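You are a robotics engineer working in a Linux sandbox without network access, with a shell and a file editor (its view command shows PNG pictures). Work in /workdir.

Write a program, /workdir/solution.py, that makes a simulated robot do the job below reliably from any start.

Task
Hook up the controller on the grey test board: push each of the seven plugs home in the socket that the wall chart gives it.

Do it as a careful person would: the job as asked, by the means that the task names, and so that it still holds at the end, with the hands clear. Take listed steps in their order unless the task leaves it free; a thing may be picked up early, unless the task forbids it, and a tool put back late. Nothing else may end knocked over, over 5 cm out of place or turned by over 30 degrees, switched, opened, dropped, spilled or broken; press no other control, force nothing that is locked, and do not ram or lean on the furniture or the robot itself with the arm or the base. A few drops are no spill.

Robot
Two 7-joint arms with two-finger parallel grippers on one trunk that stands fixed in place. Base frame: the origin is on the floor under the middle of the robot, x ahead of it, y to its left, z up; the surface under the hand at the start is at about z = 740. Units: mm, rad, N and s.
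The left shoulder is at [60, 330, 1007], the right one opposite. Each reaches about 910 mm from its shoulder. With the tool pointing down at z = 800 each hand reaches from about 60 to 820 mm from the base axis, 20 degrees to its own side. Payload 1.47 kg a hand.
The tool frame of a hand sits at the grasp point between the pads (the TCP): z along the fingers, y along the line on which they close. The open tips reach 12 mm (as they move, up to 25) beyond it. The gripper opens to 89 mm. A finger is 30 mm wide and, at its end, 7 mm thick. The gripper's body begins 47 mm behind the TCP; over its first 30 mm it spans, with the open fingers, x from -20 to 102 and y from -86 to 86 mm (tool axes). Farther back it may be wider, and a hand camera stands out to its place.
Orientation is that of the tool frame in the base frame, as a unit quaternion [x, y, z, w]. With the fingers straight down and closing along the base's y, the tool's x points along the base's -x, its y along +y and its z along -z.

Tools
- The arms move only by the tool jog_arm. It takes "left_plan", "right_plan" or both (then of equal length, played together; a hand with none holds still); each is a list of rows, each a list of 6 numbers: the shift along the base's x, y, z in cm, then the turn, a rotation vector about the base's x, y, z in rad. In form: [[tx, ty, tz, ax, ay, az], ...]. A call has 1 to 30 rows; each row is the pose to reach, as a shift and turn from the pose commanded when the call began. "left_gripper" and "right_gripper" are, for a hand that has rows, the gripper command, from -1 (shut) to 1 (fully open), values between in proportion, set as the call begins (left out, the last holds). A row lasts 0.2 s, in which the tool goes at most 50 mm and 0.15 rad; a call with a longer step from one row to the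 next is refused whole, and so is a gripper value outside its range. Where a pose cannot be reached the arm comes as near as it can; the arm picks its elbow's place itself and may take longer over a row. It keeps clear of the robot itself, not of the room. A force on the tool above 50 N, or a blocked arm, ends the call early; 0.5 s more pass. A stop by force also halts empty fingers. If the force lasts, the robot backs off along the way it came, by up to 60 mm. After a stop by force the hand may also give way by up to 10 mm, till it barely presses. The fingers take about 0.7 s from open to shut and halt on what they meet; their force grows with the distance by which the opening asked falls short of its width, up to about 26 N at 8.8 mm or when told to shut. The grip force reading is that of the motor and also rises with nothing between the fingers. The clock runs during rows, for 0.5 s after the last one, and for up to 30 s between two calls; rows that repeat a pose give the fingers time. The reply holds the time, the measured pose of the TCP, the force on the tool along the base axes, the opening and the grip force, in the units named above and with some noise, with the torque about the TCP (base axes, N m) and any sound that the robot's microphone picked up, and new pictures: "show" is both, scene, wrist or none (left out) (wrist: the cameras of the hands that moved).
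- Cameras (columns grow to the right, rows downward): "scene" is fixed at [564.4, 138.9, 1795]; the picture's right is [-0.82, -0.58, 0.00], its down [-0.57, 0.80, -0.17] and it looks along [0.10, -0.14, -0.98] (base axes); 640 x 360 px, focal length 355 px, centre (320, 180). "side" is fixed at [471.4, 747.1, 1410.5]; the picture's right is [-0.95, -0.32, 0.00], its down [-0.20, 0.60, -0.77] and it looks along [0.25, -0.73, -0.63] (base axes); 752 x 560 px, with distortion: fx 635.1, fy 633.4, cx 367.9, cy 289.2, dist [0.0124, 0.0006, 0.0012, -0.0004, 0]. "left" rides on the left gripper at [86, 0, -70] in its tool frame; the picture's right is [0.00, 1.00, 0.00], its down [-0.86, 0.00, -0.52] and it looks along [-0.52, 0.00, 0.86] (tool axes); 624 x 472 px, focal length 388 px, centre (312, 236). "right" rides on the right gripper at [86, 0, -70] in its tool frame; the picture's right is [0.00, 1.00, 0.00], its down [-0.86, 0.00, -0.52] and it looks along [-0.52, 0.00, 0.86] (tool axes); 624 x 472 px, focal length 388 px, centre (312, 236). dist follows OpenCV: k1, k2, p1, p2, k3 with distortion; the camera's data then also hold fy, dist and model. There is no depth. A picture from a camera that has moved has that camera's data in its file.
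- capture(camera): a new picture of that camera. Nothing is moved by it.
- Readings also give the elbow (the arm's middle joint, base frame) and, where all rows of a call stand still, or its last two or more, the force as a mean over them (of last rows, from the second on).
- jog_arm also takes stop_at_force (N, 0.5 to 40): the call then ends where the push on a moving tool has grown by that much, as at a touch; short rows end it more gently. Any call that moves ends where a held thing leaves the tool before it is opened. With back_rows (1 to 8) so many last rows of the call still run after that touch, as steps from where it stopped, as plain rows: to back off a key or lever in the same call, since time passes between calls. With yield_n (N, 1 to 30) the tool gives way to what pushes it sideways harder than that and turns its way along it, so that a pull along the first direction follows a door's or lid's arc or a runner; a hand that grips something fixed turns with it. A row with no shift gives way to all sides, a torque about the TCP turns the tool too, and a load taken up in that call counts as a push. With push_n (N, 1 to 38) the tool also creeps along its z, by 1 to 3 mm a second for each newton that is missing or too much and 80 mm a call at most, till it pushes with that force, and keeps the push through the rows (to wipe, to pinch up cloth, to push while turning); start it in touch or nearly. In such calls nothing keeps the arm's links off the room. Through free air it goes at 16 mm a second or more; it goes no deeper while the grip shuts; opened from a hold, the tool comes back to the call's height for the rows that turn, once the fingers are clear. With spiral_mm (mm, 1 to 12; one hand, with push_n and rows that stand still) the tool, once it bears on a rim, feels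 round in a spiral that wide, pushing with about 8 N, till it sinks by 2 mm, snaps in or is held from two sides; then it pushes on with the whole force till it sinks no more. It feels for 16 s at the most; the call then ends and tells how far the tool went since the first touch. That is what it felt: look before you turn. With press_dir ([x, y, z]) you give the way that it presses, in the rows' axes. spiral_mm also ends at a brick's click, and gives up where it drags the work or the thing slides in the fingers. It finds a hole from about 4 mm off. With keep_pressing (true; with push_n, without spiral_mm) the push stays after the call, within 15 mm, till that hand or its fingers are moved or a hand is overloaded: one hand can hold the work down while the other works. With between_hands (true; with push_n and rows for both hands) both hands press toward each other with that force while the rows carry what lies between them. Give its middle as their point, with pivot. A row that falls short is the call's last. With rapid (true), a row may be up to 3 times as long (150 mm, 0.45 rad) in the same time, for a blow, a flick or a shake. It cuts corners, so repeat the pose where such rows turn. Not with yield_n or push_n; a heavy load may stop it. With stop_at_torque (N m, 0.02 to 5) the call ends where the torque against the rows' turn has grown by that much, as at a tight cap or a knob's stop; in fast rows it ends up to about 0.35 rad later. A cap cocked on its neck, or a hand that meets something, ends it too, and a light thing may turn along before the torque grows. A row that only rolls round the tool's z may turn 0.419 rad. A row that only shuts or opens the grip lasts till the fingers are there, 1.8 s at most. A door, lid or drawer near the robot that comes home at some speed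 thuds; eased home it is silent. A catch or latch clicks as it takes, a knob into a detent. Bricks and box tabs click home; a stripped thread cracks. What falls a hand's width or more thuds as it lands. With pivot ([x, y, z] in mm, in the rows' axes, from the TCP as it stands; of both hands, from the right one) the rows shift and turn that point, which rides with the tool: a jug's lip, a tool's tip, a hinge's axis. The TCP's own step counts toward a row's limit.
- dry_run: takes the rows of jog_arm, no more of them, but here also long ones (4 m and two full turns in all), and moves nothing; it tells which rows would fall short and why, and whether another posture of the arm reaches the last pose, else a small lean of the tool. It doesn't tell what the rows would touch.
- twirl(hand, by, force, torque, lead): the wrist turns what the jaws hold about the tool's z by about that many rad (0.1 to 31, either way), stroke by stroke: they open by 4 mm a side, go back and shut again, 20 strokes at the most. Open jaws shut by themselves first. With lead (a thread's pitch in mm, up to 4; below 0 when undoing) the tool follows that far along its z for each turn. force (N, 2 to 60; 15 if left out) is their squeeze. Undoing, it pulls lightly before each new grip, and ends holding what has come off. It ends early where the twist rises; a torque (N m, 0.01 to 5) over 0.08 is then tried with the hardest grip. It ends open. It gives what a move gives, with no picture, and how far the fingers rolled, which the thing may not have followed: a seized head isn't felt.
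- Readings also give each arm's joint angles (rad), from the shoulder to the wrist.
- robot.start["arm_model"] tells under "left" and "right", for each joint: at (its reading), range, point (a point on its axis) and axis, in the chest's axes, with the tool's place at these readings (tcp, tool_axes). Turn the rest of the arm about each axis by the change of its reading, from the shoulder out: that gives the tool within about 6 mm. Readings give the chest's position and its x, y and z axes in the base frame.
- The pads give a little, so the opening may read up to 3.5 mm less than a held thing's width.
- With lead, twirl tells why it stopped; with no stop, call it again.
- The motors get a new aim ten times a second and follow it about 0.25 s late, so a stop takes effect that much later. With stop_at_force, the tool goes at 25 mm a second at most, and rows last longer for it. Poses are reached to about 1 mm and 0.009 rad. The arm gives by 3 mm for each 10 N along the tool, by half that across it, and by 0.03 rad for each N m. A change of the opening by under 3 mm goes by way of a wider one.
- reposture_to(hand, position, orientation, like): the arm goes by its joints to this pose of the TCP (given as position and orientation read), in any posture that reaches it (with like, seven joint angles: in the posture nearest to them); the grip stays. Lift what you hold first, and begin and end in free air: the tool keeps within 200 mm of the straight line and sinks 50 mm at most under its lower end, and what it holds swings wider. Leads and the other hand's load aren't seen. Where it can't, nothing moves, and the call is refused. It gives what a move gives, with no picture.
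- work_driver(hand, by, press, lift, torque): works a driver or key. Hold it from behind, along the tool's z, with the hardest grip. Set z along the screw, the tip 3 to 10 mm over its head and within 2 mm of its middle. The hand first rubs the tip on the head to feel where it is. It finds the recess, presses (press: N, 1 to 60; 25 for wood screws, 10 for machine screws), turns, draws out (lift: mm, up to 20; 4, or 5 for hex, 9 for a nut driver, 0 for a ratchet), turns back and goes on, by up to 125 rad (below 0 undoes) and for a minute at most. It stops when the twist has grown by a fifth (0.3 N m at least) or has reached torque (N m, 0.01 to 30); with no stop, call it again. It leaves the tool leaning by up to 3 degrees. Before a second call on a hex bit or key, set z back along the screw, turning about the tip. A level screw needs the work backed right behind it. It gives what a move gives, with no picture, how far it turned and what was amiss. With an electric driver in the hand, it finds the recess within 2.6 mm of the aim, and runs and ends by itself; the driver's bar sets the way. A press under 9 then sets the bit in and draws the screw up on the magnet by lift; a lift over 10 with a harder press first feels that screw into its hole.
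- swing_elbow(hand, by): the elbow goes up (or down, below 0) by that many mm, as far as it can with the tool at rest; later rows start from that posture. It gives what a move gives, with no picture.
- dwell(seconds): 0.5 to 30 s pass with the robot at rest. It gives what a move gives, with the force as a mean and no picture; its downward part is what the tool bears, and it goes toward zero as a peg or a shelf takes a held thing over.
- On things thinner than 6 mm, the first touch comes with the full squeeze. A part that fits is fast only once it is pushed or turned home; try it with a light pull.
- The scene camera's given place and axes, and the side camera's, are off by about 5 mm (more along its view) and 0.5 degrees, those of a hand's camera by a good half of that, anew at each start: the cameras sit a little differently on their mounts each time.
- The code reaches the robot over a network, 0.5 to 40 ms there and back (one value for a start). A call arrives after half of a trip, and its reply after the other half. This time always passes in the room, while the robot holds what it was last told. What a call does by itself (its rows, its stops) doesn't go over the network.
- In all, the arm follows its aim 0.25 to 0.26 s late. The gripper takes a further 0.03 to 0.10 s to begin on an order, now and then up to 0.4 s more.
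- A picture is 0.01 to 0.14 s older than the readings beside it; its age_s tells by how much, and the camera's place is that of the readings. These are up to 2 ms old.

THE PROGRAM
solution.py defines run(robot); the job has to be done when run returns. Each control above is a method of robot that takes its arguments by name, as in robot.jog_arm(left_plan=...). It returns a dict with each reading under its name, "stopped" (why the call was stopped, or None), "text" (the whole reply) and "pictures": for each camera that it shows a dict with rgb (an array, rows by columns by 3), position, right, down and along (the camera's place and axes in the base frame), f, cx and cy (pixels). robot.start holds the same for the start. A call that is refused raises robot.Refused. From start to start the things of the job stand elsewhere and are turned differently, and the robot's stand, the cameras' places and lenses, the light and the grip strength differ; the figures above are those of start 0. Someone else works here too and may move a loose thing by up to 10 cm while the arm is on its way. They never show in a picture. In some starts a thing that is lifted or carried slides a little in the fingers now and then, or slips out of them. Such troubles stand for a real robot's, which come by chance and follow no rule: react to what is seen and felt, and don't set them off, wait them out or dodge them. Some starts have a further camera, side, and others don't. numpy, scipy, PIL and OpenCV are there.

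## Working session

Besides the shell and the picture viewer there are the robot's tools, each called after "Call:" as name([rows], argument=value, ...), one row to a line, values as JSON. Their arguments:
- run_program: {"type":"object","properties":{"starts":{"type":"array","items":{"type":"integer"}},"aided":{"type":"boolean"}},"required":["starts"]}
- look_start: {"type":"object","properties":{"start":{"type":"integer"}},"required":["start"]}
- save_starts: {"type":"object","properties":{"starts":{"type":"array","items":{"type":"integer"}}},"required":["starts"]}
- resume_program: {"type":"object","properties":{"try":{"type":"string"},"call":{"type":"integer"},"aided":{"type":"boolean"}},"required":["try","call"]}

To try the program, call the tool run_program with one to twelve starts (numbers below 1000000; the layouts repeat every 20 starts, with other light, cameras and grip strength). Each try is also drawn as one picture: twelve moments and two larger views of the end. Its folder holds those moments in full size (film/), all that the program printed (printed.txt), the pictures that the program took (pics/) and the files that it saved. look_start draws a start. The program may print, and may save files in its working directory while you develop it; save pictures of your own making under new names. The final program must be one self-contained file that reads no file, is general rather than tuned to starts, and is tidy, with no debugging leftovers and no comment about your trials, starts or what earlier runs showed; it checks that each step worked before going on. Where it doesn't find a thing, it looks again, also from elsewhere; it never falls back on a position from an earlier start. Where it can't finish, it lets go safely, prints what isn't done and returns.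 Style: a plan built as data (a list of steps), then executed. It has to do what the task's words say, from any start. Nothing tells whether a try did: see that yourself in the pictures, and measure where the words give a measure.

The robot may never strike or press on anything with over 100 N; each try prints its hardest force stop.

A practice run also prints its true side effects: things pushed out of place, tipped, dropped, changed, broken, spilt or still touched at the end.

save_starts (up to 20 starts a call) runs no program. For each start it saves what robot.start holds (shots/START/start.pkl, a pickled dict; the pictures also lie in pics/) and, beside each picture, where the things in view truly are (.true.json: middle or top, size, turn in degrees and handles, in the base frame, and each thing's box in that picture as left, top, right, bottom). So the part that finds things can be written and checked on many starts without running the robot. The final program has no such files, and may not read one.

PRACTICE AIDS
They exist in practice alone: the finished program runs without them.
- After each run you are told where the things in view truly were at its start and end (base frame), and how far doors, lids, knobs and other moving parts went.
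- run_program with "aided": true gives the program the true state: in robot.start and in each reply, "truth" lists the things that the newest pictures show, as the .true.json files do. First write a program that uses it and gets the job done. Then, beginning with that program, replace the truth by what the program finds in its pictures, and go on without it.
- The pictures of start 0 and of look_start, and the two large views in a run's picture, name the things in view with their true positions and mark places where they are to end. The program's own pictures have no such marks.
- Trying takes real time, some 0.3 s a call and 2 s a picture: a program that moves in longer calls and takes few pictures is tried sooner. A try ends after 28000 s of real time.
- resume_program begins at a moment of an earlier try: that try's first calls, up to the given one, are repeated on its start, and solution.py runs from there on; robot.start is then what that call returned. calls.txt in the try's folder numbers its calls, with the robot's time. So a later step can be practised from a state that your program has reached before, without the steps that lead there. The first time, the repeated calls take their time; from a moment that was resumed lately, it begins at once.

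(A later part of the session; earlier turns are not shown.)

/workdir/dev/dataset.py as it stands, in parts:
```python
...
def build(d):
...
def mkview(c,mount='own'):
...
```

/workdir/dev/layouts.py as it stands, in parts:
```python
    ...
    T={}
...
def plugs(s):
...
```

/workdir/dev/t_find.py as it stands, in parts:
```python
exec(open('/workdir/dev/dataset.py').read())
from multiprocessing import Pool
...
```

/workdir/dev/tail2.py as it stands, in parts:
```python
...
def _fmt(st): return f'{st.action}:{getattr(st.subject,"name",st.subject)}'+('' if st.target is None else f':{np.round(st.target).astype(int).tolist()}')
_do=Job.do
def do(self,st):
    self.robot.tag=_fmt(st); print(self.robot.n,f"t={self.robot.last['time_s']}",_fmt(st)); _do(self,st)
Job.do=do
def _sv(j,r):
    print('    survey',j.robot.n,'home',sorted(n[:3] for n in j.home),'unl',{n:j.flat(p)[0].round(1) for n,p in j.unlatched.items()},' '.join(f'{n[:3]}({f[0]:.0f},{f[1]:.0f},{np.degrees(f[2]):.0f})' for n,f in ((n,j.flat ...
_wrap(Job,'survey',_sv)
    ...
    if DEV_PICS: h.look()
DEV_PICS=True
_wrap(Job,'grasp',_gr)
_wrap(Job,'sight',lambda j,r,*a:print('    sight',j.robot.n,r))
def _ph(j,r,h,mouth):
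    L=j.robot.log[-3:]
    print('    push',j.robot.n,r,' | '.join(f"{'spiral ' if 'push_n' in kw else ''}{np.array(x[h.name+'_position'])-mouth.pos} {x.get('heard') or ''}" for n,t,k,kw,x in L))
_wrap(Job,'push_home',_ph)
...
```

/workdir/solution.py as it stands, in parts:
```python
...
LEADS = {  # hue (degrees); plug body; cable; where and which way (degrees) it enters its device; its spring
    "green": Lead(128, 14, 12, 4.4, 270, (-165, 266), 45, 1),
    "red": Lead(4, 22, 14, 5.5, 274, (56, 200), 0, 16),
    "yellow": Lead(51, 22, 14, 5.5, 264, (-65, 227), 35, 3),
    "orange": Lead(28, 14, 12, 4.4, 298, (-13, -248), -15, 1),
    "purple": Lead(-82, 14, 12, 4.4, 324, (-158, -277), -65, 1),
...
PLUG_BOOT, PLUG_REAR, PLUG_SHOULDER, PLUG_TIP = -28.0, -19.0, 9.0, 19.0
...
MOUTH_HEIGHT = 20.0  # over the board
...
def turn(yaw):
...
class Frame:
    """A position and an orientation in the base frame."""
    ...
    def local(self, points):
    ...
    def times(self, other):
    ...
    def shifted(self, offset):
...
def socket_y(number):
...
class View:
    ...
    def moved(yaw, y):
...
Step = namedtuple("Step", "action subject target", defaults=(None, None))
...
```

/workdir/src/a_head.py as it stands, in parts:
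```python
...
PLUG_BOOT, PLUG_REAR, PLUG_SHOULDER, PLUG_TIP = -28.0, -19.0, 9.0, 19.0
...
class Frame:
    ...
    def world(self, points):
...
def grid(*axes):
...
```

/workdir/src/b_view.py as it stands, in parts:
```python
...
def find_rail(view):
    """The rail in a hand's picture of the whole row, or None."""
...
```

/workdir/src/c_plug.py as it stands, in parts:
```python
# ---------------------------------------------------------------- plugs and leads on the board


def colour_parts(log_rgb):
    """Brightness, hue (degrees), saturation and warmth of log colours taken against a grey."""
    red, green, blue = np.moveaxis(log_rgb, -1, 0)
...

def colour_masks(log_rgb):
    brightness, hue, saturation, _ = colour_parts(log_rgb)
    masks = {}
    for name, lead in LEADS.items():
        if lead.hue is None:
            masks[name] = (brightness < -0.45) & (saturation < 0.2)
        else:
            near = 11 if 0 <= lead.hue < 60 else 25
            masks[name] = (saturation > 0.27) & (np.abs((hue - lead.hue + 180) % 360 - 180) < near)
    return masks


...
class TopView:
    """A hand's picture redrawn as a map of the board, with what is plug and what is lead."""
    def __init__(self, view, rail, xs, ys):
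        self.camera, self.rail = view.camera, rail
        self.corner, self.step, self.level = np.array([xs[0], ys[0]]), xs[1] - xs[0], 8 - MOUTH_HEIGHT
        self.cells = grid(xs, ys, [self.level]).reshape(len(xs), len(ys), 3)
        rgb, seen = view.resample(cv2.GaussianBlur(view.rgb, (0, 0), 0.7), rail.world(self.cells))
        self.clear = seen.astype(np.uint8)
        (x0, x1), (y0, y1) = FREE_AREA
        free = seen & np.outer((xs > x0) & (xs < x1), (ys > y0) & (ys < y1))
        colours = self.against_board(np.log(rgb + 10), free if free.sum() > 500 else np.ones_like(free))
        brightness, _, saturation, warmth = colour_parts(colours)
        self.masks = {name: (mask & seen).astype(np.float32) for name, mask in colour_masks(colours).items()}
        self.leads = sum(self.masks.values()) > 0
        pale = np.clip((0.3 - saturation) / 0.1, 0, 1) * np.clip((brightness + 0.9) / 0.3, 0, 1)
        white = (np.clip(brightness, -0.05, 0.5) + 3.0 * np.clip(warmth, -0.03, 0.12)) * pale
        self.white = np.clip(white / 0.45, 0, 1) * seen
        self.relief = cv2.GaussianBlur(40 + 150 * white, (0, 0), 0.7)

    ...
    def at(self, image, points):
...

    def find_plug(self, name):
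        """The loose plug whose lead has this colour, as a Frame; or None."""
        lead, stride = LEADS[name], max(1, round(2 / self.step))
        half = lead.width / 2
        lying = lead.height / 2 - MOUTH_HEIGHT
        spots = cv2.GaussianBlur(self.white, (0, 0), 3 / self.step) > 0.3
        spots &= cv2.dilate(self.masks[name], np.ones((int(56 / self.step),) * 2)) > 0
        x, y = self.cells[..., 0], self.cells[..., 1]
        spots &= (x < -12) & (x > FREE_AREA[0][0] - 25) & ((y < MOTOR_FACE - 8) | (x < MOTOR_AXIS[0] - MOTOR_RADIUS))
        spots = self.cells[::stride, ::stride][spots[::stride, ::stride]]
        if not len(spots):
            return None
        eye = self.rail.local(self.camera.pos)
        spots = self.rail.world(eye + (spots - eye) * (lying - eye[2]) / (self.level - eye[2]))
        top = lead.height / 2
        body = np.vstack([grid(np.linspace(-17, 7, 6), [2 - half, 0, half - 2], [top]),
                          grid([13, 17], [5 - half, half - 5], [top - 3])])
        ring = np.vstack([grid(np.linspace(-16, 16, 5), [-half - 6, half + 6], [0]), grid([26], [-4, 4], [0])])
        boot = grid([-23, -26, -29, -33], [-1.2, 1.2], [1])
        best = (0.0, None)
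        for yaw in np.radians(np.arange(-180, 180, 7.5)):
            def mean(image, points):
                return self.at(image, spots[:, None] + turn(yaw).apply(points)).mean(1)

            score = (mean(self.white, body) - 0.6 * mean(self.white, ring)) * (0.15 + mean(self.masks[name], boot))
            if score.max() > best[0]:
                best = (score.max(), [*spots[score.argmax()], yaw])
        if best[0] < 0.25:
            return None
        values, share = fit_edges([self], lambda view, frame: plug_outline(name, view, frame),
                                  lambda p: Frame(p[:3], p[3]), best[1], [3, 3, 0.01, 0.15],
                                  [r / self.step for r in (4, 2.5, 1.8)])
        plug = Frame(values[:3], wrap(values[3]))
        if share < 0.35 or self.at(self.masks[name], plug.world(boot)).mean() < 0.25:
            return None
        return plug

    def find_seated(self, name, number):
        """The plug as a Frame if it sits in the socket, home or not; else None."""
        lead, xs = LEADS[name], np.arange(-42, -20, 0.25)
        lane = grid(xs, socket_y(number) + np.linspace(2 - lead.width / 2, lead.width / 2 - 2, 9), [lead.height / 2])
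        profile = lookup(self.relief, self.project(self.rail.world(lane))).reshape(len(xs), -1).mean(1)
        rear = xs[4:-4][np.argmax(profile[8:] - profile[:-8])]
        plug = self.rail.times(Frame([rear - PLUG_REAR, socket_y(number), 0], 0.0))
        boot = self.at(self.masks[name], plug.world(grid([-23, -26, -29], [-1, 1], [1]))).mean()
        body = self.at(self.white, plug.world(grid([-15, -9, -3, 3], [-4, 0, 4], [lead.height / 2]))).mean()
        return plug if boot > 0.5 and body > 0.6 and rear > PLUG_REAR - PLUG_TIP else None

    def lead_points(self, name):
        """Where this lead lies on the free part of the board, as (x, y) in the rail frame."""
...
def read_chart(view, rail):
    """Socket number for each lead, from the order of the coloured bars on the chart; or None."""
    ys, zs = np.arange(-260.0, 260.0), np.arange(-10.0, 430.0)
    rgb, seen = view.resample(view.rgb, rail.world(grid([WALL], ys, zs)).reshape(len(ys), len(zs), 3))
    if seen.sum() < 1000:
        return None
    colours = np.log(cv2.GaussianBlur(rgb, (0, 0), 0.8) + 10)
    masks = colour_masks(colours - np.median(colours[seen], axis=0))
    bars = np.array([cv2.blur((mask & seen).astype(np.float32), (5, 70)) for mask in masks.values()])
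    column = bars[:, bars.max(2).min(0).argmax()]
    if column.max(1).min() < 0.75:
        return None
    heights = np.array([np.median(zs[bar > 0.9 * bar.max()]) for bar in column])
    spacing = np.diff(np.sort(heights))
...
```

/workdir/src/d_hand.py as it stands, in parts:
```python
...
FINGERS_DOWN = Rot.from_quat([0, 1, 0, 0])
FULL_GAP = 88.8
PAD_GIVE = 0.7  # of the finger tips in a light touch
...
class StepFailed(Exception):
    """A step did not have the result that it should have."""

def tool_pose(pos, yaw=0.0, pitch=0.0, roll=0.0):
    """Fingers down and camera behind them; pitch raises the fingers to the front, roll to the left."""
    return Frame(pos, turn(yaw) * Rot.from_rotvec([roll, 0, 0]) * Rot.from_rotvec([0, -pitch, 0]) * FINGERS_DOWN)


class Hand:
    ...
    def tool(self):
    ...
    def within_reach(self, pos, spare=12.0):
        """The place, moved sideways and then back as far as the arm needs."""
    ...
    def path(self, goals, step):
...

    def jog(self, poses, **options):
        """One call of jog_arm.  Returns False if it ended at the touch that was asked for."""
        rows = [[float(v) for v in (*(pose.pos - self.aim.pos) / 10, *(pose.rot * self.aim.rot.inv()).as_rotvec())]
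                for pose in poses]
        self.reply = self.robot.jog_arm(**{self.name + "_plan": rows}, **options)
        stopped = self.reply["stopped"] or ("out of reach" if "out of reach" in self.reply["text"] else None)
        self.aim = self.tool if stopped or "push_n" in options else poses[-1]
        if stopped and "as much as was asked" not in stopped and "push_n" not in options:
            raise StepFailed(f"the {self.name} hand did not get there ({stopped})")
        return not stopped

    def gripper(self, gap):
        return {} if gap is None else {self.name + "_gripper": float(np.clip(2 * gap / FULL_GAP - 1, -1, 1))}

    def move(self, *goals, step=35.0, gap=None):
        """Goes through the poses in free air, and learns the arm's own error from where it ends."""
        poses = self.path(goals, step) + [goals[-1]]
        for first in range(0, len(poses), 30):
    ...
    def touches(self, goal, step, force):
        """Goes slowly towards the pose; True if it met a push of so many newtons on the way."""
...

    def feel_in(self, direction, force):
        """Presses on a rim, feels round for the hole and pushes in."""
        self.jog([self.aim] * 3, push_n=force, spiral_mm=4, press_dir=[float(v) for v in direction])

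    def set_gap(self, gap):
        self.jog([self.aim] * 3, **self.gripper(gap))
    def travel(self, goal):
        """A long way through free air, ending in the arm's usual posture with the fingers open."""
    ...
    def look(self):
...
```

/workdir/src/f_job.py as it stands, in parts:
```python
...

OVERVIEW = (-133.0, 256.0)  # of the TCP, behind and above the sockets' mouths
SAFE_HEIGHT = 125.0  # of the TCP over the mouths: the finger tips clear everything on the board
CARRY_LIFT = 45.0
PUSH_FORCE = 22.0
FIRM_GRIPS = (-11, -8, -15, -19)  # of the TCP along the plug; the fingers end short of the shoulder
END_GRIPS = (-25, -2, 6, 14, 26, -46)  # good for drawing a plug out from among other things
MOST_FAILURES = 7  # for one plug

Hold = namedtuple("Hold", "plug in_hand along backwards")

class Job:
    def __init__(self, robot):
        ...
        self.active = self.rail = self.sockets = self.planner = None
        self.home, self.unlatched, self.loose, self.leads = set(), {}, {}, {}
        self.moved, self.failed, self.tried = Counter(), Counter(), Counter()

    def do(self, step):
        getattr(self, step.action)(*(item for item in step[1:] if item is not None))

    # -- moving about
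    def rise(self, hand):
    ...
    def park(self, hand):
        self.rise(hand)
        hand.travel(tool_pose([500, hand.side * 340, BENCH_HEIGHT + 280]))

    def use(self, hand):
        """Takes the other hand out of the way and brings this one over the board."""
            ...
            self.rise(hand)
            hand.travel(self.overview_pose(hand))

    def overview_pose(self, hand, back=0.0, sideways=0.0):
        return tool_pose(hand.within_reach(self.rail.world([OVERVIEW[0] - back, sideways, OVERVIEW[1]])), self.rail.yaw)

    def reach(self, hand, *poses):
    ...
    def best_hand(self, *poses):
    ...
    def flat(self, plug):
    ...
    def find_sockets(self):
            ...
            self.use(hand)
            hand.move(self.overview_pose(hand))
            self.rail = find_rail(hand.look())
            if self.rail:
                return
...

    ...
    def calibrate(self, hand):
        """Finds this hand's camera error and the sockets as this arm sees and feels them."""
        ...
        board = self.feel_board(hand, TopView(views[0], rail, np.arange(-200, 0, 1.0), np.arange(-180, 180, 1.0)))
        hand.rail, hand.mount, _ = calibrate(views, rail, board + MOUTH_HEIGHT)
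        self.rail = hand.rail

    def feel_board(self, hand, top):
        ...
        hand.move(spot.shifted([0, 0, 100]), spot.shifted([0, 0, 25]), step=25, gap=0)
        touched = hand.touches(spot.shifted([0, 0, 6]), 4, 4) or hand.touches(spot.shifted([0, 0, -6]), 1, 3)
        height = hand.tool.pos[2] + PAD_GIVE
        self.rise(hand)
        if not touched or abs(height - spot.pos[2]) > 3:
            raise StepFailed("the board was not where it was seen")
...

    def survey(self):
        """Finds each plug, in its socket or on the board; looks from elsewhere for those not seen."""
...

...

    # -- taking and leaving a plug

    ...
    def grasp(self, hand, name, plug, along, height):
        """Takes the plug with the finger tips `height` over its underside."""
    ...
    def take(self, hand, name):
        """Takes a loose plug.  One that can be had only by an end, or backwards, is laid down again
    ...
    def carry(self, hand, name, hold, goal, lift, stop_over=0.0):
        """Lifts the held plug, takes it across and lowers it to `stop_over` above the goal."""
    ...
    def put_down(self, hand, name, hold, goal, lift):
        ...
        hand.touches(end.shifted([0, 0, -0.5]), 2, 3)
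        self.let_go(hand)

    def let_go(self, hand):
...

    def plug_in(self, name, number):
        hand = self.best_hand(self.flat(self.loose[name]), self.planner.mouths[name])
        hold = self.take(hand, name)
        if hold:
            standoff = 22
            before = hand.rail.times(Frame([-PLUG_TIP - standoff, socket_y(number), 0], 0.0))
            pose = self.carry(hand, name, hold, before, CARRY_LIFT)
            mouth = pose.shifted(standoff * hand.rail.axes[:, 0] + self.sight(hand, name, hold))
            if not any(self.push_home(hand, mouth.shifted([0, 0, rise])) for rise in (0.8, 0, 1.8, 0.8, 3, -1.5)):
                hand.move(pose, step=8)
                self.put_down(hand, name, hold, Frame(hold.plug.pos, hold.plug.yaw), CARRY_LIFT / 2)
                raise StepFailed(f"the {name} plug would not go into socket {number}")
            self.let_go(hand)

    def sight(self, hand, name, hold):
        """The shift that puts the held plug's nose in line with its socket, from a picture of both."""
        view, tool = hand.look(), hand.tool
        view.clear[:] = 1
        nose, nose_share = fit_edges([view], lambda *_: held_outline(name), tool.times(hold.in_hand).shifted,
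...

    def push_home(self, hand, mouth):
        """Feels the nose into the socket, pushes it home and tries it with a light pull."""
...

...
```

View /tmp/m.png

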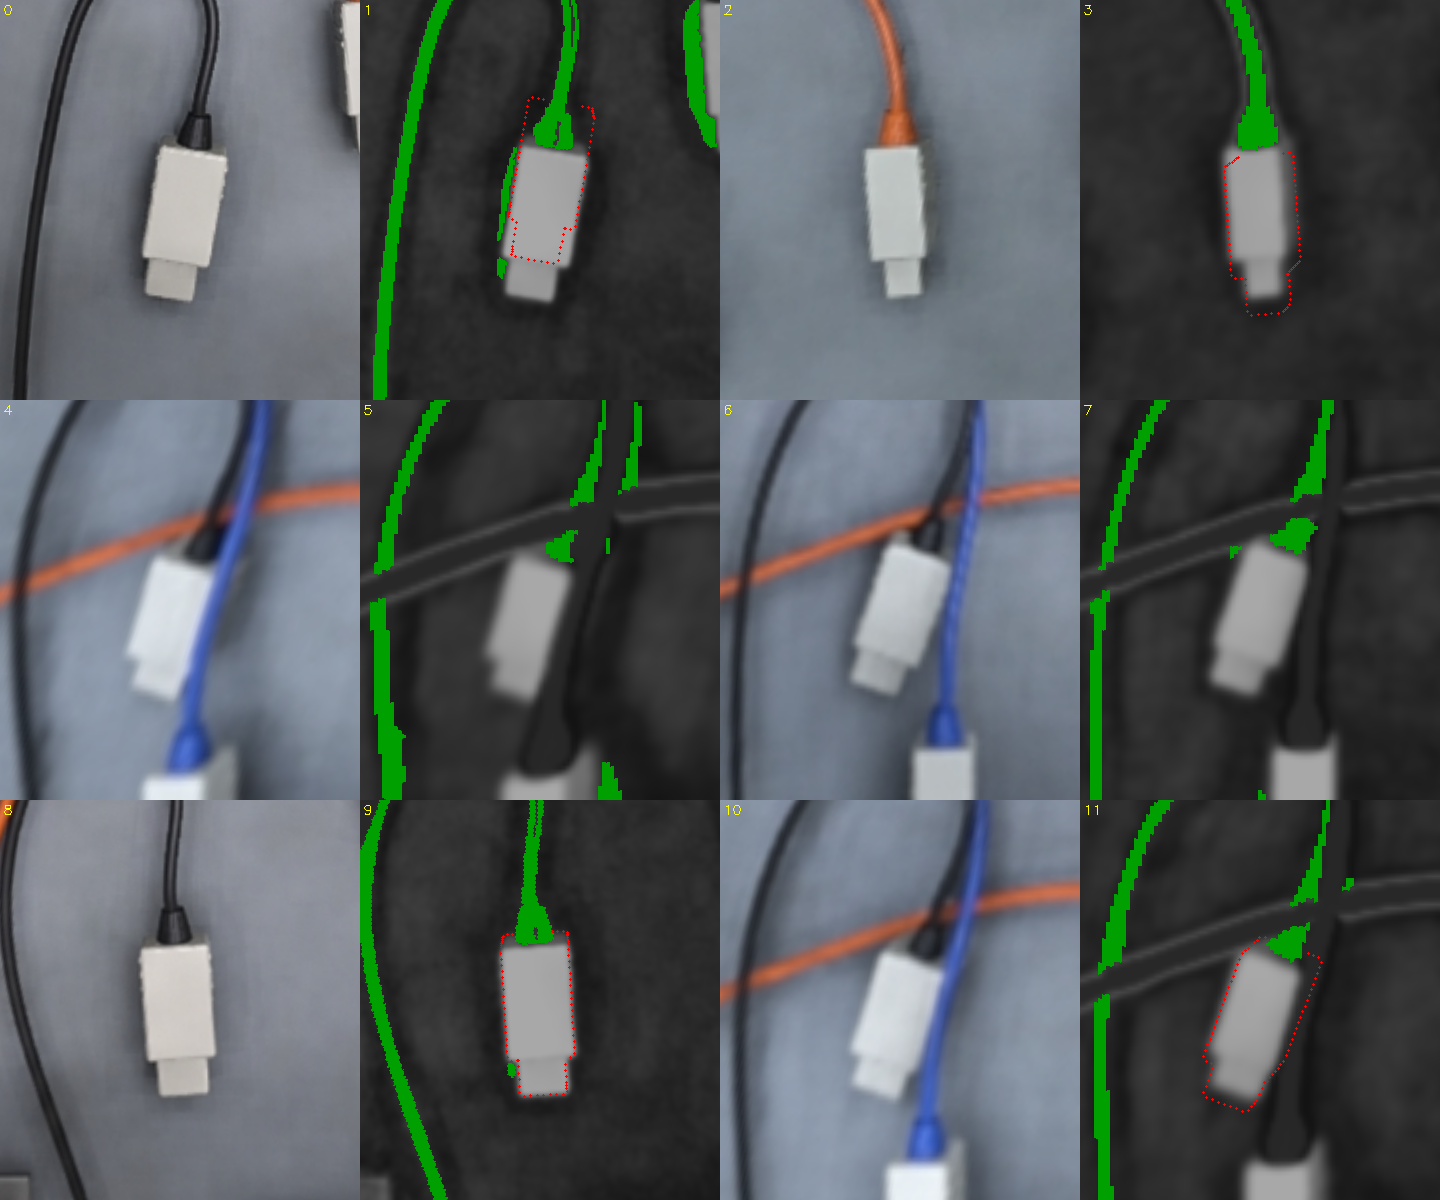

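```bash
cd /workdir && cat > dev/sub.py <<'E'
def sub(f,a,b):
    s=open('/workdir/'+f).read(); assert s.count(a)==1,(f,a,s.count(a)); open('/workdir/'+f,'w').write(s.replace(a,b))
E
python3 - <<'E'
import sys; sys.path.insert(0,'/workdir/dev')
from sub import sub
f='src/c_plug.py'
sub(f,'''def colour_masks(log_rgb):
    brightness''','''def colour_masks(log_rgb):
    """For each lead, how much each pixel looks like it, from 0 to 1."""
    brightness''')
sub(f,'''            masks[name] = (brightness < -0.45) & (saturation < 0.2)
''','''            masks[name] = np.clip((-0.35 - brightness) / 0.35, 0, 1) * (saturation < 0.25)
''')
sub(f,'''            masks[name] = (saturation > 0.27) & (np.abs((hue - lead.hue + 180) % 360 - 180) < near)
''','''            masks[name] = np.clip((saturation - 0.15) / 0.15, 0, 1) * (np.abs((hue - lead.hue + 180) % 360 - 180) < near)
''')
sub(f,'''        self.masks = {name: (mask & seen).astype(np.float32) for name, mask in colour_masks(colours).items()}
        self.leads = sum(self.masks.values()) > 0
''','''        self.likeness = {name: (mask * seen).astype(np.float32) for name, mask in colour_masks(colours).items()}
        self.masks = {name: (likeness > 0.9).astype(np.float32) for name, likeness in self.likeness.items()}
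        self.leads = sum(self.masks.values()) > 0
''')
sub(f,'''        ring = np.vstack([grid(np.linspace(-16, 16, 5), [-half - 6, half + 6], [0]), grid([26], [-4, 4], [0])])
        boot = grid([-23, -26, -29, -33], [-1.2, 1.2], [1])
        best = (0.0, None)
''','''        ring = np.vstack([grid(np.linspace(-16, 16, 5), [-half - 6, half + 6], [0]),
                          grid([-25, 24], [-4, 0, 4], [0])])
        best = (0.0, None)
''')
sub(f,'''            score = (mean(self.white, body) - 0.6 * mean(self.white, ring)) * (0.15 + mean(self.masks[name], boot))
''','''            coloured = np.minimum(2 * mean(self.likeness[name], BOOT_POINTS), 1)
            score = (mean(self.white, body) - 0.7 * mean(self.white, ring)) * (0.15 + coloured)
''')
sub(f,'''        if share < 0.35 or self.at(self.masks[name], plug.world(boot)).mean() < 0.25:
            return None
        return plug
''','''        return plug if share > 0.3 and self.boot_colour(plug) == name else None

    def boot_colour(self, plug):
        shares = {name: self.at(image, plug.world(BOOT_POINTS)).mean() for name, image in self.likeness.items()}
        name = max(shares, key=shares.get)
        return name if shares[name] > 0.25 else None
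''')
sub(f,'''        boot = self.at(self.masks[name], plug.world(grid([-23, -26, -29], [-1, 1], [1]))).mean()
        body =''','''        body =''')
sub(f,'''        return plug if boot > 0.5 and body > 0.6 and rear > PLUG_REAR - PLUG_TIP else None
''','''        return plug if self.boot_colour(plug) == name and body > 0.6 and rear > PLUG_REAR - PLUG_TIP else None
''')
sub(f,'''cv2.blur((mask & seen).astype''','''cv2.blur((mask * seen).astype''')
sub(f,'''# ---------------------------------------------------------------- plugs and leads on the board

''','''# ---------------------------------------------------------------- plugs and leads on the board

BOOT_POINTS = grid([-22, -24, -26, -28, -31], [-1.5, 0, 1.5], [1])  # in the plug's frame

''')
E
time python3 dev/t_find.py all
```

```text
MISS survey 009_start19 344 black true [ -54. -150.  -13.  -20.]
OFF survey 009_start19 346 red true [-9. 92.  1.  0.] [ -45.84 -239.43  -16.22] False
survey 340 mean [-0.37 -0.95  0.04] std [ 2.55 12.96  1.19] min [ -45.84 -239.43  -16.22] max [3.88 1.24 2.77]
close 54 mean [-0.14 -0.12  0.16] std [0.45 0.42 0.37] min [-1.09 -0.9  -0.75] max [0.75 0.76 0.96]
seat 356 mean [-0.61] std [1.03] min [-3.51] max [3.63]
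real	1m4.001s
user	1m50.586s
sys	0m5.268s
```

```bash
cd /workdir && python3 dev/showlog.py runs/008_start1 22 50 | cut -c1-220; python3 - <<'E'
exec(open('/workdir/dev/dataset.py').read())
for d in sorted(glob.glob('/workdir/runs/00[89]_*')):
    C=build(d)
    for h in('left','right'):
        cal=[c for c in C if c['tag']=='calibrate:'+h and c['h']==h]
        for k in range(0,len(cal),4):
            V=[mkview(c,None) for c in cal[k:k+4]]; r0=find_rail(V[0])
            rail,mount,share=calibrate(V,r0)
            r2,m2,s2=calibrate(V,rail,763.9)
            print(d[-12:],h,r0.pos,rail.pos,round(share,2),'|',r2.pos,np.degrees(r2.yaw).round(2),m2[:3],np.degrees(m2[3:]),round(s2,2))
E
```

```text
22 jog l 33.4 [663.2  92.8 889.4] rot [ 0.    0.11 -0.23] F [0.5, 0.0, -0.5] T [0.03, -0.02, -0.01] gap 0.0 18.9 | 6 [  0.    0.  119.4] {}  
23 rep l 35.8 [ 499.6  340.1 1019.5] rot [-0.11 -0.23  0.  ] F [-0.5, 0.2, 0.2] T [-0.01, -0.01, 0.0] gap 0.0 18.9 |   {}  
24 jog l 37.5 [ 499.7  340.  1019.8] rot [ 0.   -0.23  0.  ] F [-0.2, -0.1, -0.9] T [0.01, -0.03, 0.0] gap 89.0 0.1 | 2 [0. 0. 0.] {'left_gripper': 1.0}  
25 rep r 39.3 [ 565.4   42.4 1019.5] rot [-0.23 -0.11 -0.34] F [0.2, 0.2, 0.0] T [-0.04, -0.02, -0.03] gap 88.9 0.0 |   {}  
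26 jog r 40.2 [ 565.5   41.3 1019.6] rot [ 0.   -0.11 -0.23] F [-0.3, -0.4, -0.4] T [-0.01, 0.03, -0.01] gap 88.9 0.0 | 2 [0. 0. 0.] {'right_gripper': 1.0}  
27 jog r 41.1 [ 565.5   41.3 1019.7] rot [ 0.   -0.11 -0.23] F [0.6, -0.1, 0.1] T [0.0, 0.01, 0.02] gap 88.9 0.0 | 2 [0.08 0.06 0.08] {'right_gripper': 1.0}  
28 capture right []
29 jog r 43.3 [669.  -15.5 887.9] rot [  0.     0.35 -40.39] F [-0.4, 0.2, 0.3] T [-0.02, 0.01, -0.01] gap 88.9 0.0 | 7 [ 102.87  -55.37 -130.96] {}  
30 capture right []
31 jog r 45.5 [667.4  -8.1 875.3] rot [  0.11 -17.25  -0.23] F [-0.1, -0.5, 0.7] T [-0.01, 0.03, -0.01] gap 88.9 0.1 | 8 [ -0.21   5.61 -14.64] {}  
32 capture right []
33 jog r 46.9 [669.3 -10.2 873.1] rot [-0.23  0.   -0.23] F [-0.3, 0.1, -0.7] T [0.02, 0.0, 0.02] gap 88.9 0.2 | 4 [ 0.43 -0.35 -0.6 ] {}  
34 capture right []
35 jog r 52.0 [635.6 -11.8 799.9] rot [0.11 0.   0.23] F [0.0, 0.3, 0.4] T [0.0, -0.01, 0.02] gap 0.3 23.1 | 6 [-33.31  -1.79 -74.17] {'right_gripper': -1.0}  
36 jog r 53.5 [635.1 -10.9 780.4] rot [0.23 0.   0.23] F [-0.6, 0.2, 0.2] T [-0.01, 0.0, 0.02] gap 0.3 23.1 | 5 [ -0.04   0.21 -19.22] {'stop_at_force': 4}  
37 jog r 56.4 [635.8 -10.7 768.8] rot [0.23 0.   0.23] F [0.1, 0.5, -0.2] T [-0.01, 0.0, -0.01] gap 0.3 22.7 | 12 [  0.   0. -12.] {'stop_at_force': 3}  
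38 jog r 58.2 [634.9 -10.  889.1] rot [ 0.23 -0.11  0.23] F [-0.3, 0.2, -0.5] T [-0.01, 0.04, 0.0] gap 0.3 22.8 | 6 [  0.     0.   120.45] {}  
39 jog r 59.9 [ 566.4   42.1 1021.1] rot [ 0.    0.   -0.23] F [0.1, -0.3, 0.0] T [-0.04, 0.02, 0.0] gap 88.6 0.0 | 6 [-69.56  52.21 130.88] {'right_gripper': 1.0}  
40 capture right []
41 jog r 61.9 [669.9 -13.1 888. ] rot [ -0.12   0.   -40.71] F [0.4, 0.0, 0.4] T [-0.02, -0.01, 0.0] gap 88.6 0.0 | 7 [ 102.51  -55.69 -131.52] {}  
42 capture right []
43 jog r 64.1 [667.7  -9.9 873.7] rot [ -0.23 -17.25  -0.34] F [-0.4, 0.2, -0.9] T [-0.02, 0.02, 0.01] gap 88.6 0.2 | 8 [ -0.57   4.65 -14.68] {}  
44 capture right []
45 jog r 65.5 [668.2  -9.2 873.9] rot [ 0.11  0.11 -0.23] F [0.0, -0.2, 0.5] T [0.04, -0.06, -0.02] gap 88.6 0.3 | 4 [0.31 0.37 0.04] {}  
46 capture right []
47 jog r 69.5 [633.4  -8.9 796.5] rot [0.23 0.   0.11] F [-0.3, 0.6, -0.1] T [0.0, -0.04, 0.0] gap 0.0 19.8 | 6 [-32.38  -0.88 -77.02] {'right_gripper': -1.0}  
48 jog r 71.1 [637.4  -9.2 776.7] rot [0.23 0.   0.11] F [-1.0, -0.3, 0.0] T [-0.01, 0.0, 0.02] gap 0.0 19.6 | 5 [  1.04  -0.42 -18.87] {'stop_at_force': 4}  
49 jog r 73.9 [637.1 -10.1 768.4] rot [0.23 0.   0.11] F [0.8, -0.6, 0.2] T [0.03, -0.04, 0.0] gap 0.0 20.1 | 12 [  0.   0. -12.] {'stop_at_force': 3} stopped in row 11 (right hand) 
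50 jog r 75.6 [636.5  -9.4 888.7] rot [-0.23  0.11  0.11] F [0.5, -0.6, 1.6] T [0.02, 0.01, 0.0] gap 0.0 20.1 | 6 [  0.    0.  120.4] {}  
s/008_start1 left [697.47  38.27 762.52] [698.64  41.02 764.27] 0.9 | [698.64  40.93 763.9 ] -0.24 [ 2.82 -0.83 -0.08] [-0.37 -0.03  0.39] 0.87
s/008_start1 right [695.15  39.12 765.26] [698.42  38.84 769.15] 0.69 | [699.08  40.89 763.9 ] 0.17 [1.39 0.19 3.63] [-0.36  0.05 -0.16] 0.37
s/008_start1 right [694.87  39.06 765.31] [699.95  40.11 766.62] 0.88 | [700.13  40.89 763.91] 0.07 [1.37 1.1  4.14] [-0.39  0.07 -0.08] 0.85
/008_start13 left [698.83  40.2  763.03] [698.39  40.53 761.75] 0.89 | [698.28  40.98 763.89] -0.14 [ 1.14  2.59 -1.16] [ 0.38 -0.05  0.15] 0.84
/008_start13 right [695.51  40.12 761.36] [699.07  40.58 764.43] 0.9 | [699.08  40.69 763.9 ] -0.01 [-0.05  3.61 -0.37] [-0.11  0.09 -0.06] 0.9
s/008_start4 left [700.23  42.96 763.22] [697.4   41.38 766.68] 0.72 | [697.61  40.62 763.91] -0.14 [-1.85 -2.03 -2.03] [-0.02 -0.07  0.13] 0.75
s/008_start4 right [698.29  41.95 763.9 ] [697.84  40.59 765.01] 0.9 | [697.84  40.82 763.9 ] -0.03 [ 0.68 -1.27 -0.06] [-0.13 -0.25 -0.04] 0.91
s/008_start6 left [699.08 -63.71 762.29] [698.8  -57.93 765.22] 0.89 | [698.87 -58.22 763.9 ] -0.15 [ 3.93  1.23 -1.3 ] [ 0.08  0.22 -0.06] 0.86
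s/008_start6 right [695.62 -58.47 761.57] [698.68 -58.4  761.37] 0.77 | [698.65 -58.97 763.89] 0.17 [ 0.65  1.5  -0.69] [-0.33 -0.16 -0.31] 0.71
/009_start13 left [698.89  40.08 763.18] [698.36  40.54 764.34] 0.9 | [698.36  40.43 763.9 ] 0.01 [ 0.38  1.76 -1.19] [ 0.26 -0.01  0.  ] 0.9
/009_start13 right [695.44  40.06 761.4 ] [699.18  40.47 765.4 ] 0.9 | [699.21  40.83 763.91] 0.04 [ 0.15  3.59 -0.31] [-0.13  0.09 -0.09] 0.9
/009_start19 left [697.21  -8.   766.63] [697.44  -9.77 762.8 ] 0.76 | [697.39  -9.52 763.9 ] -0.06 [-0.78 -1.11  2.11] [ 0.03 -0.11  0.24] 0.77
/009_start19 right [700.07  -9.58 758.38] [698.24  -8.95 764.32] 0.74 | [698.24  -8.84 763.9 ] 0.32 [ 1.77  1.43 -6.31] [ 0.03 -0.13 -0.58] 0.74
s/009_start3 left [698.93 141.04 761.06] [697.74 139.93 762.18] 0.87 | [697.69 140.29 763.89] -0.01 [ 1.28 -0.04 -3.09] [-0.06 -0.28  0.07] 0.86
s/009_start3 right [698.94 142.26 764.42] [698.14 140.75 764.7 ] 0.83 | [698.18 140.93 763.9 ] 0.02 [-0.89  2.04 -0.6 ] [ 0.42 -0.07 -0.04] 0.84
```

```bash
cd /workdir && python3 - <<'E'
import sys; sys.path.insert(0,'/workdir/dev')
from sub import sub
f='src/d_hand.py'
sub(f,'''        self.aim = self.tool if stopped or "push_n" in options else poses[-1]
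        if stopped and "as much as was asked" not in stopped and "push_n" not in options:
''','''        self.aim = self.tool if stopped else poses[-1]
        if stopped and "as much as was asked" not in stopped:
''')
sub(f,'''    def feel_in(self, direction, force):
        """Presses on a rim, feels round for the hole and pushes in."""
        self.jog([self.aim] * 3, push_n=force, spiral_mm=4, press_dir=[float(v) for v in direction])

''','')
sub(f,'''def tool_pose(pos, yaw=0.0, pitch=0.0, roll=0.0):
    """Fingers down and camera behind them; pitch raises the fingers to the front, roll to the left."""
    return Frame(pos, turn(yaw) * Rot.from_rotvec([roll, 0, 0]) * Rot.from_rotvec([0, -pitch, 0]) * FINGERS_DOWN)
''','''def tool_pose(pos, yaw=0.0, pitch=0.0):
    """Fingers down and camera behind them; pitch raises the fingers to the front."""
    return Frame(pos, turn(yaw) * Rot.from_rotvec([0, -pitch, 0]) * FINGERS_DOWN)
''')
f='src/c_plug.py'
sub(f,'''    def find_plug(self, name):''','''    def shows_socket(self, number):
        return self.at(self.clear, self.rail.world(grid([-40, 0], socket_y(number) + np.array([-9, 9]), [6]))).all()

    def find_plug(self, name):''')
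f='src/f_job.py'
sub(f,'''OVERVIEW = (-133.0, 256.0)  # of the TCP, behind and above the sockets' mouths
SAFE_HEIGHT = 125.0  # of the TCP over the mouths: the finger tips clear everything on the board
CARRY_LIFT = 45.0
PUSH_FORCE = 22.0
''','''OVERVIEW = (-133, 0, 256)  # of the TCP, in the rail frame
OTHER_VIEWS = [(-183, 110, 256), (-183, -110, 256), (-83, 130, 256), (-83, -130, 256)]
SAFE_HEIGHT = 125.0  # of the TCP over the mouths: the finger tips clear everything on the board
CLOSE_HEIGHT = 110.0  # for a close look
CARRY_LIFT = 45.0
PUSHES = ((0.8, 22), (2.5, 22), (0.8, 26), (-1.2, 26), (4.5, 28))  # height over the mouth's middle, and force
''')
sub(f,'''        self.home, self.unlatched, self.loose, self.leads = set(), {}, {}, {}
        self.moved,''','''        self.latched, self.home, self.ajar, self.loose, self.leads = set(), set(), {}, {}, {}
        self.moved,''')
sub(f,'''    def do(self, step):
        getattr(self, step.action)(*(item for item in step[1:] if item is not None))
''','''    def attempt(self, step):
        """Carries out one step; True if it worked."""
        try:
            getattr(self, step.action)(*(item for item in step[1:] if item is not None))
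        except (StepFailed, self.robot.Refused) as trouble:
            print(f"{step.action}: {trouble}")
            return False
        return True
''')
sub(f,'''        self.rise(hand)
        hand.travel(tool_pose([500''','''        self.let_go(hand)
        hand.travel(tool_pose([500''')
sub(f,'''            hand.travel(self.overview_pose(hand))

    def overview_pose(self, hand, back=0.0, sideways=0.0):
        return tool_pose(hand.within_reach(self.rail.world([OVERVIEW[0] - back, sideways, OVERVIEW[1]])), self.rail.yaw)
''','''            hand.travel(self.viewing_pose(hand))

    def viewing_pose(self, hand, place=OVERVIEW):
        return tool_pose(hand.within_reach(self.rail.world(place)), self.rail.yaw)

    def look_from(self, hand, place=OVERVIEW):
        self.rise(hand)
        hand.move(self.viewing_pose(hand, place), gap=FULL_GAP)
        return hand.look()
''')
sub(f,'''            hand.move(self.overview_pose(hand))
            self.rail = find_rail(hand.look())
''','''            self.rail = find_rail(self.look_from(hand))
''')
sub(f,'''        hand.travel(self.overview_pose(hand))
        if not self.sockets''','''        hand.travel(self.viewing_pose(hand))
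        if not self.sockets''')
sub(f,'''        self.rise(hand)
        hand.move(self.overview_pose(hand), gap=FULL_GAP)
        views = [hand.look()]
''','''        views = [self.look_from(hand)]
''')
sub(f,'''        hand.rail, hand.mount, _ = calibrate(views, rail, board + MOUTH_HEIGHT)
        self.rail = hand.rail
''','''        rail, mount, share = calibrate(views, rail, board + MOUTH_HEIGHT)
        if share < 0.45:
            raise StepFailed("what the hand saw and what it felt do not agree")
        self.rail, hand.rail, hand.mount = rail, rail, mount
''')
sub(f,'''hand.touches(spot.shifted([0, 0, 6]), 4, 4) or hand.touches(spot.shifted([0, 0, -6]), 1, 3)
        height = hand.tool.pos[2] + PAD_GIVE
        self.rise(hand)
        if not touched or abs(height - spot.pos[2]) > 3:''','''hand.touches(spot.shifted([0, 0, 7]), 4, 4) or hand.touches(spot.shifted([0, 0, -10]), 1, 3)
        height = hand.tool.pos[2] + PAD_GIVE
        self.rise(hand)
        if not touched or abs(height - spot.pos[2]) > 6:''')
s=open('/workdir/'+f).read()
a=s.index('    def survey(self):'); b=s.index('    # -- taking and leaving')
s=s[:a]+'''    def unseen(self):
        return [name for name in LEADS if name not in {*self.home, *self.ajar, *self.loose}]

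    def survey(self):
        """Finds each plug, in its socket or on the board; looks from elsewhere for those not seen."""
        last_seen = {name: (*self.flat(plug)[:2] + [10, 0], CLOSE_HEIGHT) for name, plug in self.loose.items()}
        self.home, self.ajar, self.loose, self.leads = set(), {}, {}, {}
        for place in [OVERVIEW] + OTHER_VIEWS:
            if self.unseen():
                self.attempt(Step("search", place))
        for name, place in last_seen.items():
            if name in self.unseen():
                self.attempt(Step("search", place))

    def search(self, place):
        hand = self.active if place == OVERVIEW else self.best_hand([*place[:2], 0])
        top = TopView(self.look_from(hand, place), hand.rail, np.arange(-280, 10, 1.0), np.arange(-300, 280, 1.0))
        for name in self.unseen():
            if name in self.latched and not top.shows_socket(self.sockets[name]):
                continue
            self.leads[name] = top.lead_points(name)
            seated = top.find_seated(name, self.sockets[name])
            if seated and name in self.latched and hand.rail.local(seated.pos)[0] > -PLUG_SHOULDER - 4:
                self.home.add(name)
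            elif seated:
                self.ajar[name] = seated
            elif plug := top.find_plug(name):
                self.loose[name] = plug
                self.latched.discard(name)

    def close_look(self, hand, name):
        """Looks at the plug from just above, and follows it if it has been moved."""
        for _ in range(3):
            x, y, _ = self.flat(self.loose[name])
            top = TopView(self.look_from(hand, (x + 10, y, CLOSE_HEIGHT)), hand.rail,
                          np.arange(x - 90, x + 70, 0.5), np.arange(y - 110, y + 110, 0.5))
            plug = top.find_plug(name)
            if plug is None:
                break
            shift, self.loose[name] = np.linalg.norm(plug.pos - self.loose[name].pos), plug
            if shift < 25:
                return top
        raise StepFailed(f"the {name} plug is not where it was")

'''+s[b:]
a=s.index('    def plug_in(self'); b=s.index('    def sight(self')
s=s[:a]+'''    def plug_in(self, name, number):
        hand = self.best_hand(self.flat(self.loose[name]), self.planner.mouths[name])
        hold = self.take(hand, name)
        if not hold:
            return
        standoff = self.carry(hand, name, hold, hand.rail.times(Frame([-PLUG_TIP - 22, socket_y(number), 0], 0.0)),
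                              CARRY_LIFT)
        ready = standoff.shifted(16 * hand.rail.axes[:, 0] + self.sight(hand, name, hold))
        for height, force in PUSHES:
            hand.move(ready.shifted([0, 0, height]), step=5)
            if self.push_home(hand, name, force):
                self.let_go(hand)
                return
        hand.move(standoff, step=8)
        self.put_down(hand, name, hold, Frame(hold.plug.pos, hold.plug.yaw), CARRY_LIFT / 2)
        raise StepFailed(f"the {name} plug would not go into socket {number}")

'''+s[b:]
a=s.index('    def push_home(self'); 
s=s[:a]+'''    def push_home(self, hand, name, force):
        """Pushes the held plug straight in and tries it with a light pull; True if it is fast.
        One that holds without having snapped is pushed once more, harder."""
        ahead, gap = hand.rail.axes[:, 0], hand.gap
        for push in (force, force + 8):
            hand.touches(hand.aim.shifted(32 * ahead), 1.2, push)
            snapped, pushed = "snap" in hand.reply["text"], hand.tool
            hand.touches(pushed.shifted(-7 * ahead), 0.6, 4)
            if hand.gap < gap - 2:
                raise StepFailed(f"the {name} plug left the fingers at the socket")
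            if (pushed.pos - hand.tool.pos) @ ahead > 3:
                return False
            if snapped:
                break
        self.latched.add(name)
        return True

    def press_home(self, name):
        """For a plug that sits in its socket but is not known to be home."""
        hand = self.best_hand(self.planner.mouths[name])
        self.rise(hand)
        self.grasp(hand, name, self.ajar[name], FIRM_GRIPS[0] - 2, 0.0)
        self.latched.discard(name)
        if not self.push_home(hand, name, PUSHES[-1][1]):
            raise StepFailed(f"the {name} plug did not latch")
        self.let_go(hand)

    # -- the whole

    def make_plan(self):
        def hopeful(plugs):
            return {name: plug for name, plug in plugs.items() if self.failed[name] < MOST_FAILURES}

        loose = {name: self.flat(plug) for name, plug in hopeful(self.loose).items()}
        return ([Step("press_home", name) for name in hopeful(self.ajar)]
                + self.planner.plan(loose, self.leads, self.moved, self.failed))

    def went_as_planned(self, step):
        """Looks at the board; True if the step's plug is where it should be and the others have stayed."""
        expected = {name: self.flat(plug) for name, plug in self.loose.items() if name != step.subject}
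        home = set(self.home)
        if step.action == "set_aside":
            expected[step.subject] = step.target
        else:
            home.add(step.subject)
        self.survey()
        return (home == self.home and set(expected) == set(self.loose)
                and all(np.linalg.norm((self.flat(self.loose[name]) - pose) * [1, 1, 30]) < 10
                        for name, pose in expected.items()))

    def prepare(self):
        """Finds the sockets, reads the chart, calibrates the hands and finds the plugs; True if all worked."""
        steps = [Step("find_sockets"), Step("read_chart"), Step("calibrate", self.left),
                 Step("calibrate", self.right), Step("survey")]
        return all(any(self.attempt(step) for _ in range(4)) for step in steps)

    def wire_up(self):
        """Follows the plan while the board bears it out, and plans anew when it does not."""
        plan = self.make_plan()
        for _ in range(MOST_STEPS):
            if not plan:
                return
            step = plan.pop(0)
            if not self.attempt(step):
                self.failed[step.subject] += 1
                self.attempt(Step("let_go", self.active))
            if not self.went_as_planned(step):
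                plan = self.make_plan()

    def finish(self):
        """Leaves the hands open and clear of the board, and tells what is not done."""
        for hand in sorted(self.hands, key=lambda hand: hand is not self.active):
            self.attempt(Step("park", hand))
        missing = [name for name in LEADS if name not in self.home]
        print("Not plugged in: " + ", ".join(missing) if missing else "All seven plugs are home.")


def run(robot):
    job = Job(robot)
    try:
        if job.prepare():
            job.wire_up()
    finally:
        job.finish()
'''
s=s.replace('''MOST_FAILURES = 7  # for one plug
''','''MOST_FAILURES = 7  # for one plug
MOST_STEPS = 60
''')
open('/workdir/'+f,'w').write(s)
f='dev/tail2.py'
sub(f,'''_do=Job.do
def do(self,st):
    self.robot.tag=_fmt(st); print(self.robot.n,f"t={self.robot.last['time_s']}",_fmt(st)); _do(self,st)
Job.do=do''','''_do=Job.attempt
def do(self,st):
    if st.action!='search': self.robot.tag=_fmt(st)
    if st.subject!=OVERVIEW: print(self.robot.n,f"t={self.robot.last['time_s']}",_fmt(st))
    return _do(self,st)
Job.attempt=do''')
sub(f,'j.unlatched.items()','j.ajar.items()')
sub(f,'''def _ph(j,r,h,mouth):
    L=j.robot.log[-3:]
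    print('    push',j.robot.n,r,' | '.join(f"{'spiral ' if 'push_n' in kw else ''}{np.array(x[h.name+'_position'])-mouth.pos} {x.get('heard') or ''}" for n,t,k,kw,x in L))''','''def _ph(j,r,h,*a):
    L=j.robot.log[-3:]; p0=np.array(L[0][4][h.name+'_position'])
    print('    push',j.robot.n,r,' | '.join(f"{np.array(x[h.name+'_position'])-p0} {x.get('heard') or ''} {'' if x['stopped'] else 'nostop'}" for n,t,k,kw,x in L[1:]))''')
sub(f,'DEV_PICS=True','DEV_PICS=False')
E
python3 - <<'E'
import pickle
L=pickle.load(open('/workdir/runs/009_start3/log.pkl','rb'))
for n,tag,k,kw,r in L:
    if r.get('heard'): print(r['text'][:1500]); print(r.keys()); break
E
cat src/*.py dev/tail2.py > solution.py; python3 -m pyflakes solution.py 2>/dev/null | head; python3 -c "import solution"
```

```text
time_s: 127.4
left_position: [677.5, 278.2, 787.6]
left_orientation: [0.001, 1.0, -0.003, -0.003]
left_wrist_force: [-3.7, 1.2, 2.6]
left_ft_torque: [-0.01, -0.03, 0.05]
left_finger_gap: 13.8
left_grip_force: 27.5
left_joint angles: [-0.023, 0.721, 0.133, 1.546, -0.106, 0.887, -2.998]
left_elbow: [294.6, 328.9, 1190.3]
right_position: [499.6, -339.8, 1019.9]
right_orientation: [0.0, 1.0, 0.0, 0.0]
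right_wrist_force: [0.7, 0.6, 0.7]
right_ft_torque: [0.02, 0.02, -0.01]
right_finger_gap: 88.9
right_grip_force: 0.0
right_joint angles: [0.97, -0.218, -0.913, 2.025, -0.182, 1.257, -3.016]
right_elbow: [76.4, -376.9, 1298.8]
left joints allow a turn about the tool's z of: [0.349, -6.283]
chest position: [-0.0, -0.1, 1007.1]
chest axes: [[1.0, 0.0, 0.0001], [0.0, 1.0, 0.0], [-0.0001, 0.0, 1.0]]
heard: snap
stopped in row 21 (left hand): the force on the tool changed by as much as was asked; the commanded pose now lies on the row's line, as far along as the tool got
dict_keys(['stopped', 'text', 'time_s', 'left_position', 'left_orientation', 'left_wrist_force', 'left_ft_torque', 'left_finger_gap', 'left_grip_force', 'left_joint angles', 'left_elbow', 'right_position', 'right_orientation', 'right_wrist_force', 'right_ft_torque', 'right_finger_gap', 'right_grip_force', 'right_joint angles', 'right_elbow', "left joints allow a turn about the tool's z of", 'chest position', 'chest axes', 'heard', 'stopped in row 21 (left hand)', 'truth'])
```

```bash
cd /workdir && python3 - <<'E'
import pickle,glob,numpy as np
from collections import Counter
X=[];T=Counter()
for d in glob.glob('/workdir/runs/009*'):
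    L=pickle.load(open(d+'/log.pkl','rb'))
    for i in range(1,len(L)-1):
        n,tag,k,kw,r=L[i]
        if r.get('stopped'): T[r['stopped'].split(': ')[1]]+=1
        if k=='jog_arm' and kw.get('stop_at_force')==3.5 and r['stopped'] and L[i+1][3].get('stop_at_force') is None:
            h='left' if 'left_plan' in kw else 'right'; P=lambda r:np.array(r[h+'_position'])
            row=np.array(kw[h+'_plan'][-1][:3])*10; f=(P(r)-P(L[i-1][4]))[0]/row[0]
            o=P(r)-(P(L[i-1][4])+f*row)
            res=P(L[i+1][4])-P(r)-np.array(L[i+1][3][h+'_plan'][-1][:3])*10
            X.append([*o,*res,'row\'s line' in r['stopped']])
X=np.array(X); print(T,len(X))
for fl in (0,1):
  Y=X[X[:,6]==fl]
  if len(Y)>3:
    for a in (1,2): print(fl,len(Y),np.polyfit(Y[:,a],Y[:,3+a],1),Y[:,a].std(),Y[:,3+a].std())
    print('x',Y[:,3].mean(),Y[:,3].std())
E
```

```text
Counter({"the force on the tool changed by as much as was asked; the commanded pose now lies on the row's line, as far along as the tool got": 255}) 200
1 200 [-0.60102735  0.02101247] 0.8170468839346396 0.7866117925970906
1 200 [-0.67319487  0.0756747 ] 0.8148780483575652 0.8526590110022466
x -0.09323823802598326 0.5859673017602537
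```

```bash
cd /workdir && python3 - <<'E'
import sys; sys.path.insert(0,'/workdir/dev')
from sub import sub
f='src/d_hand.py'
s=open(f).read()
a=s.index('    def jog(self'); b=s.index('    def gripper(self')
s=s[:a]+'''    def jog(self, poses, **options):
        """One call of jog_arm.  Returns False if it ended at the touch that was asked for."""
        start, way = self.aim, poses[-1].pos - self.aim.pos
        rows = [[float(v) for v in (*(pose.pos - start.pos) / 10, *(pose.rot * start.rot.inv()).as_rotvec())]
                for pose in poses]
        self.reply = self.robot.jog_arm(**{self.name + "_plan": rows}, **options)
        stopped = self.reply["stopped"] or ("out of reach" if "out of reach" in self.reply["text"] else None)
        if not stopped:
            self.aim = poses[-1]
        elif "as much as was asked" in stopped:
            self.aim = start.shifted(way * ((self.tool.pos - start.pos) @ way) / (way @ way))
        else:
            self.aim = self.tool
            raise StepFailed(f"the {self.name} hand did not get there ({stopped})")
        return not stopped

'''+s[b:]
open(f,'w').write(s)
f='src/f_job.py'
sub(f,'''            snapped, pushed = "snap" in hand.reply["text"], hand.tool
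            hand.touches(pushed.shifted(-7 * ahead), 0.6, 4)
''','''            snapped, pushed = "snap" in hand.reply["text"], hand.tool
            hand.touches(Frame(pushed.pos - 7 * ahead, hand.aim.rot), 0.6, 4)
''')
E
cat src/*.py dev/tail2.py > solution.py; python3 -c "import solution"
```

```text
(no output)
```

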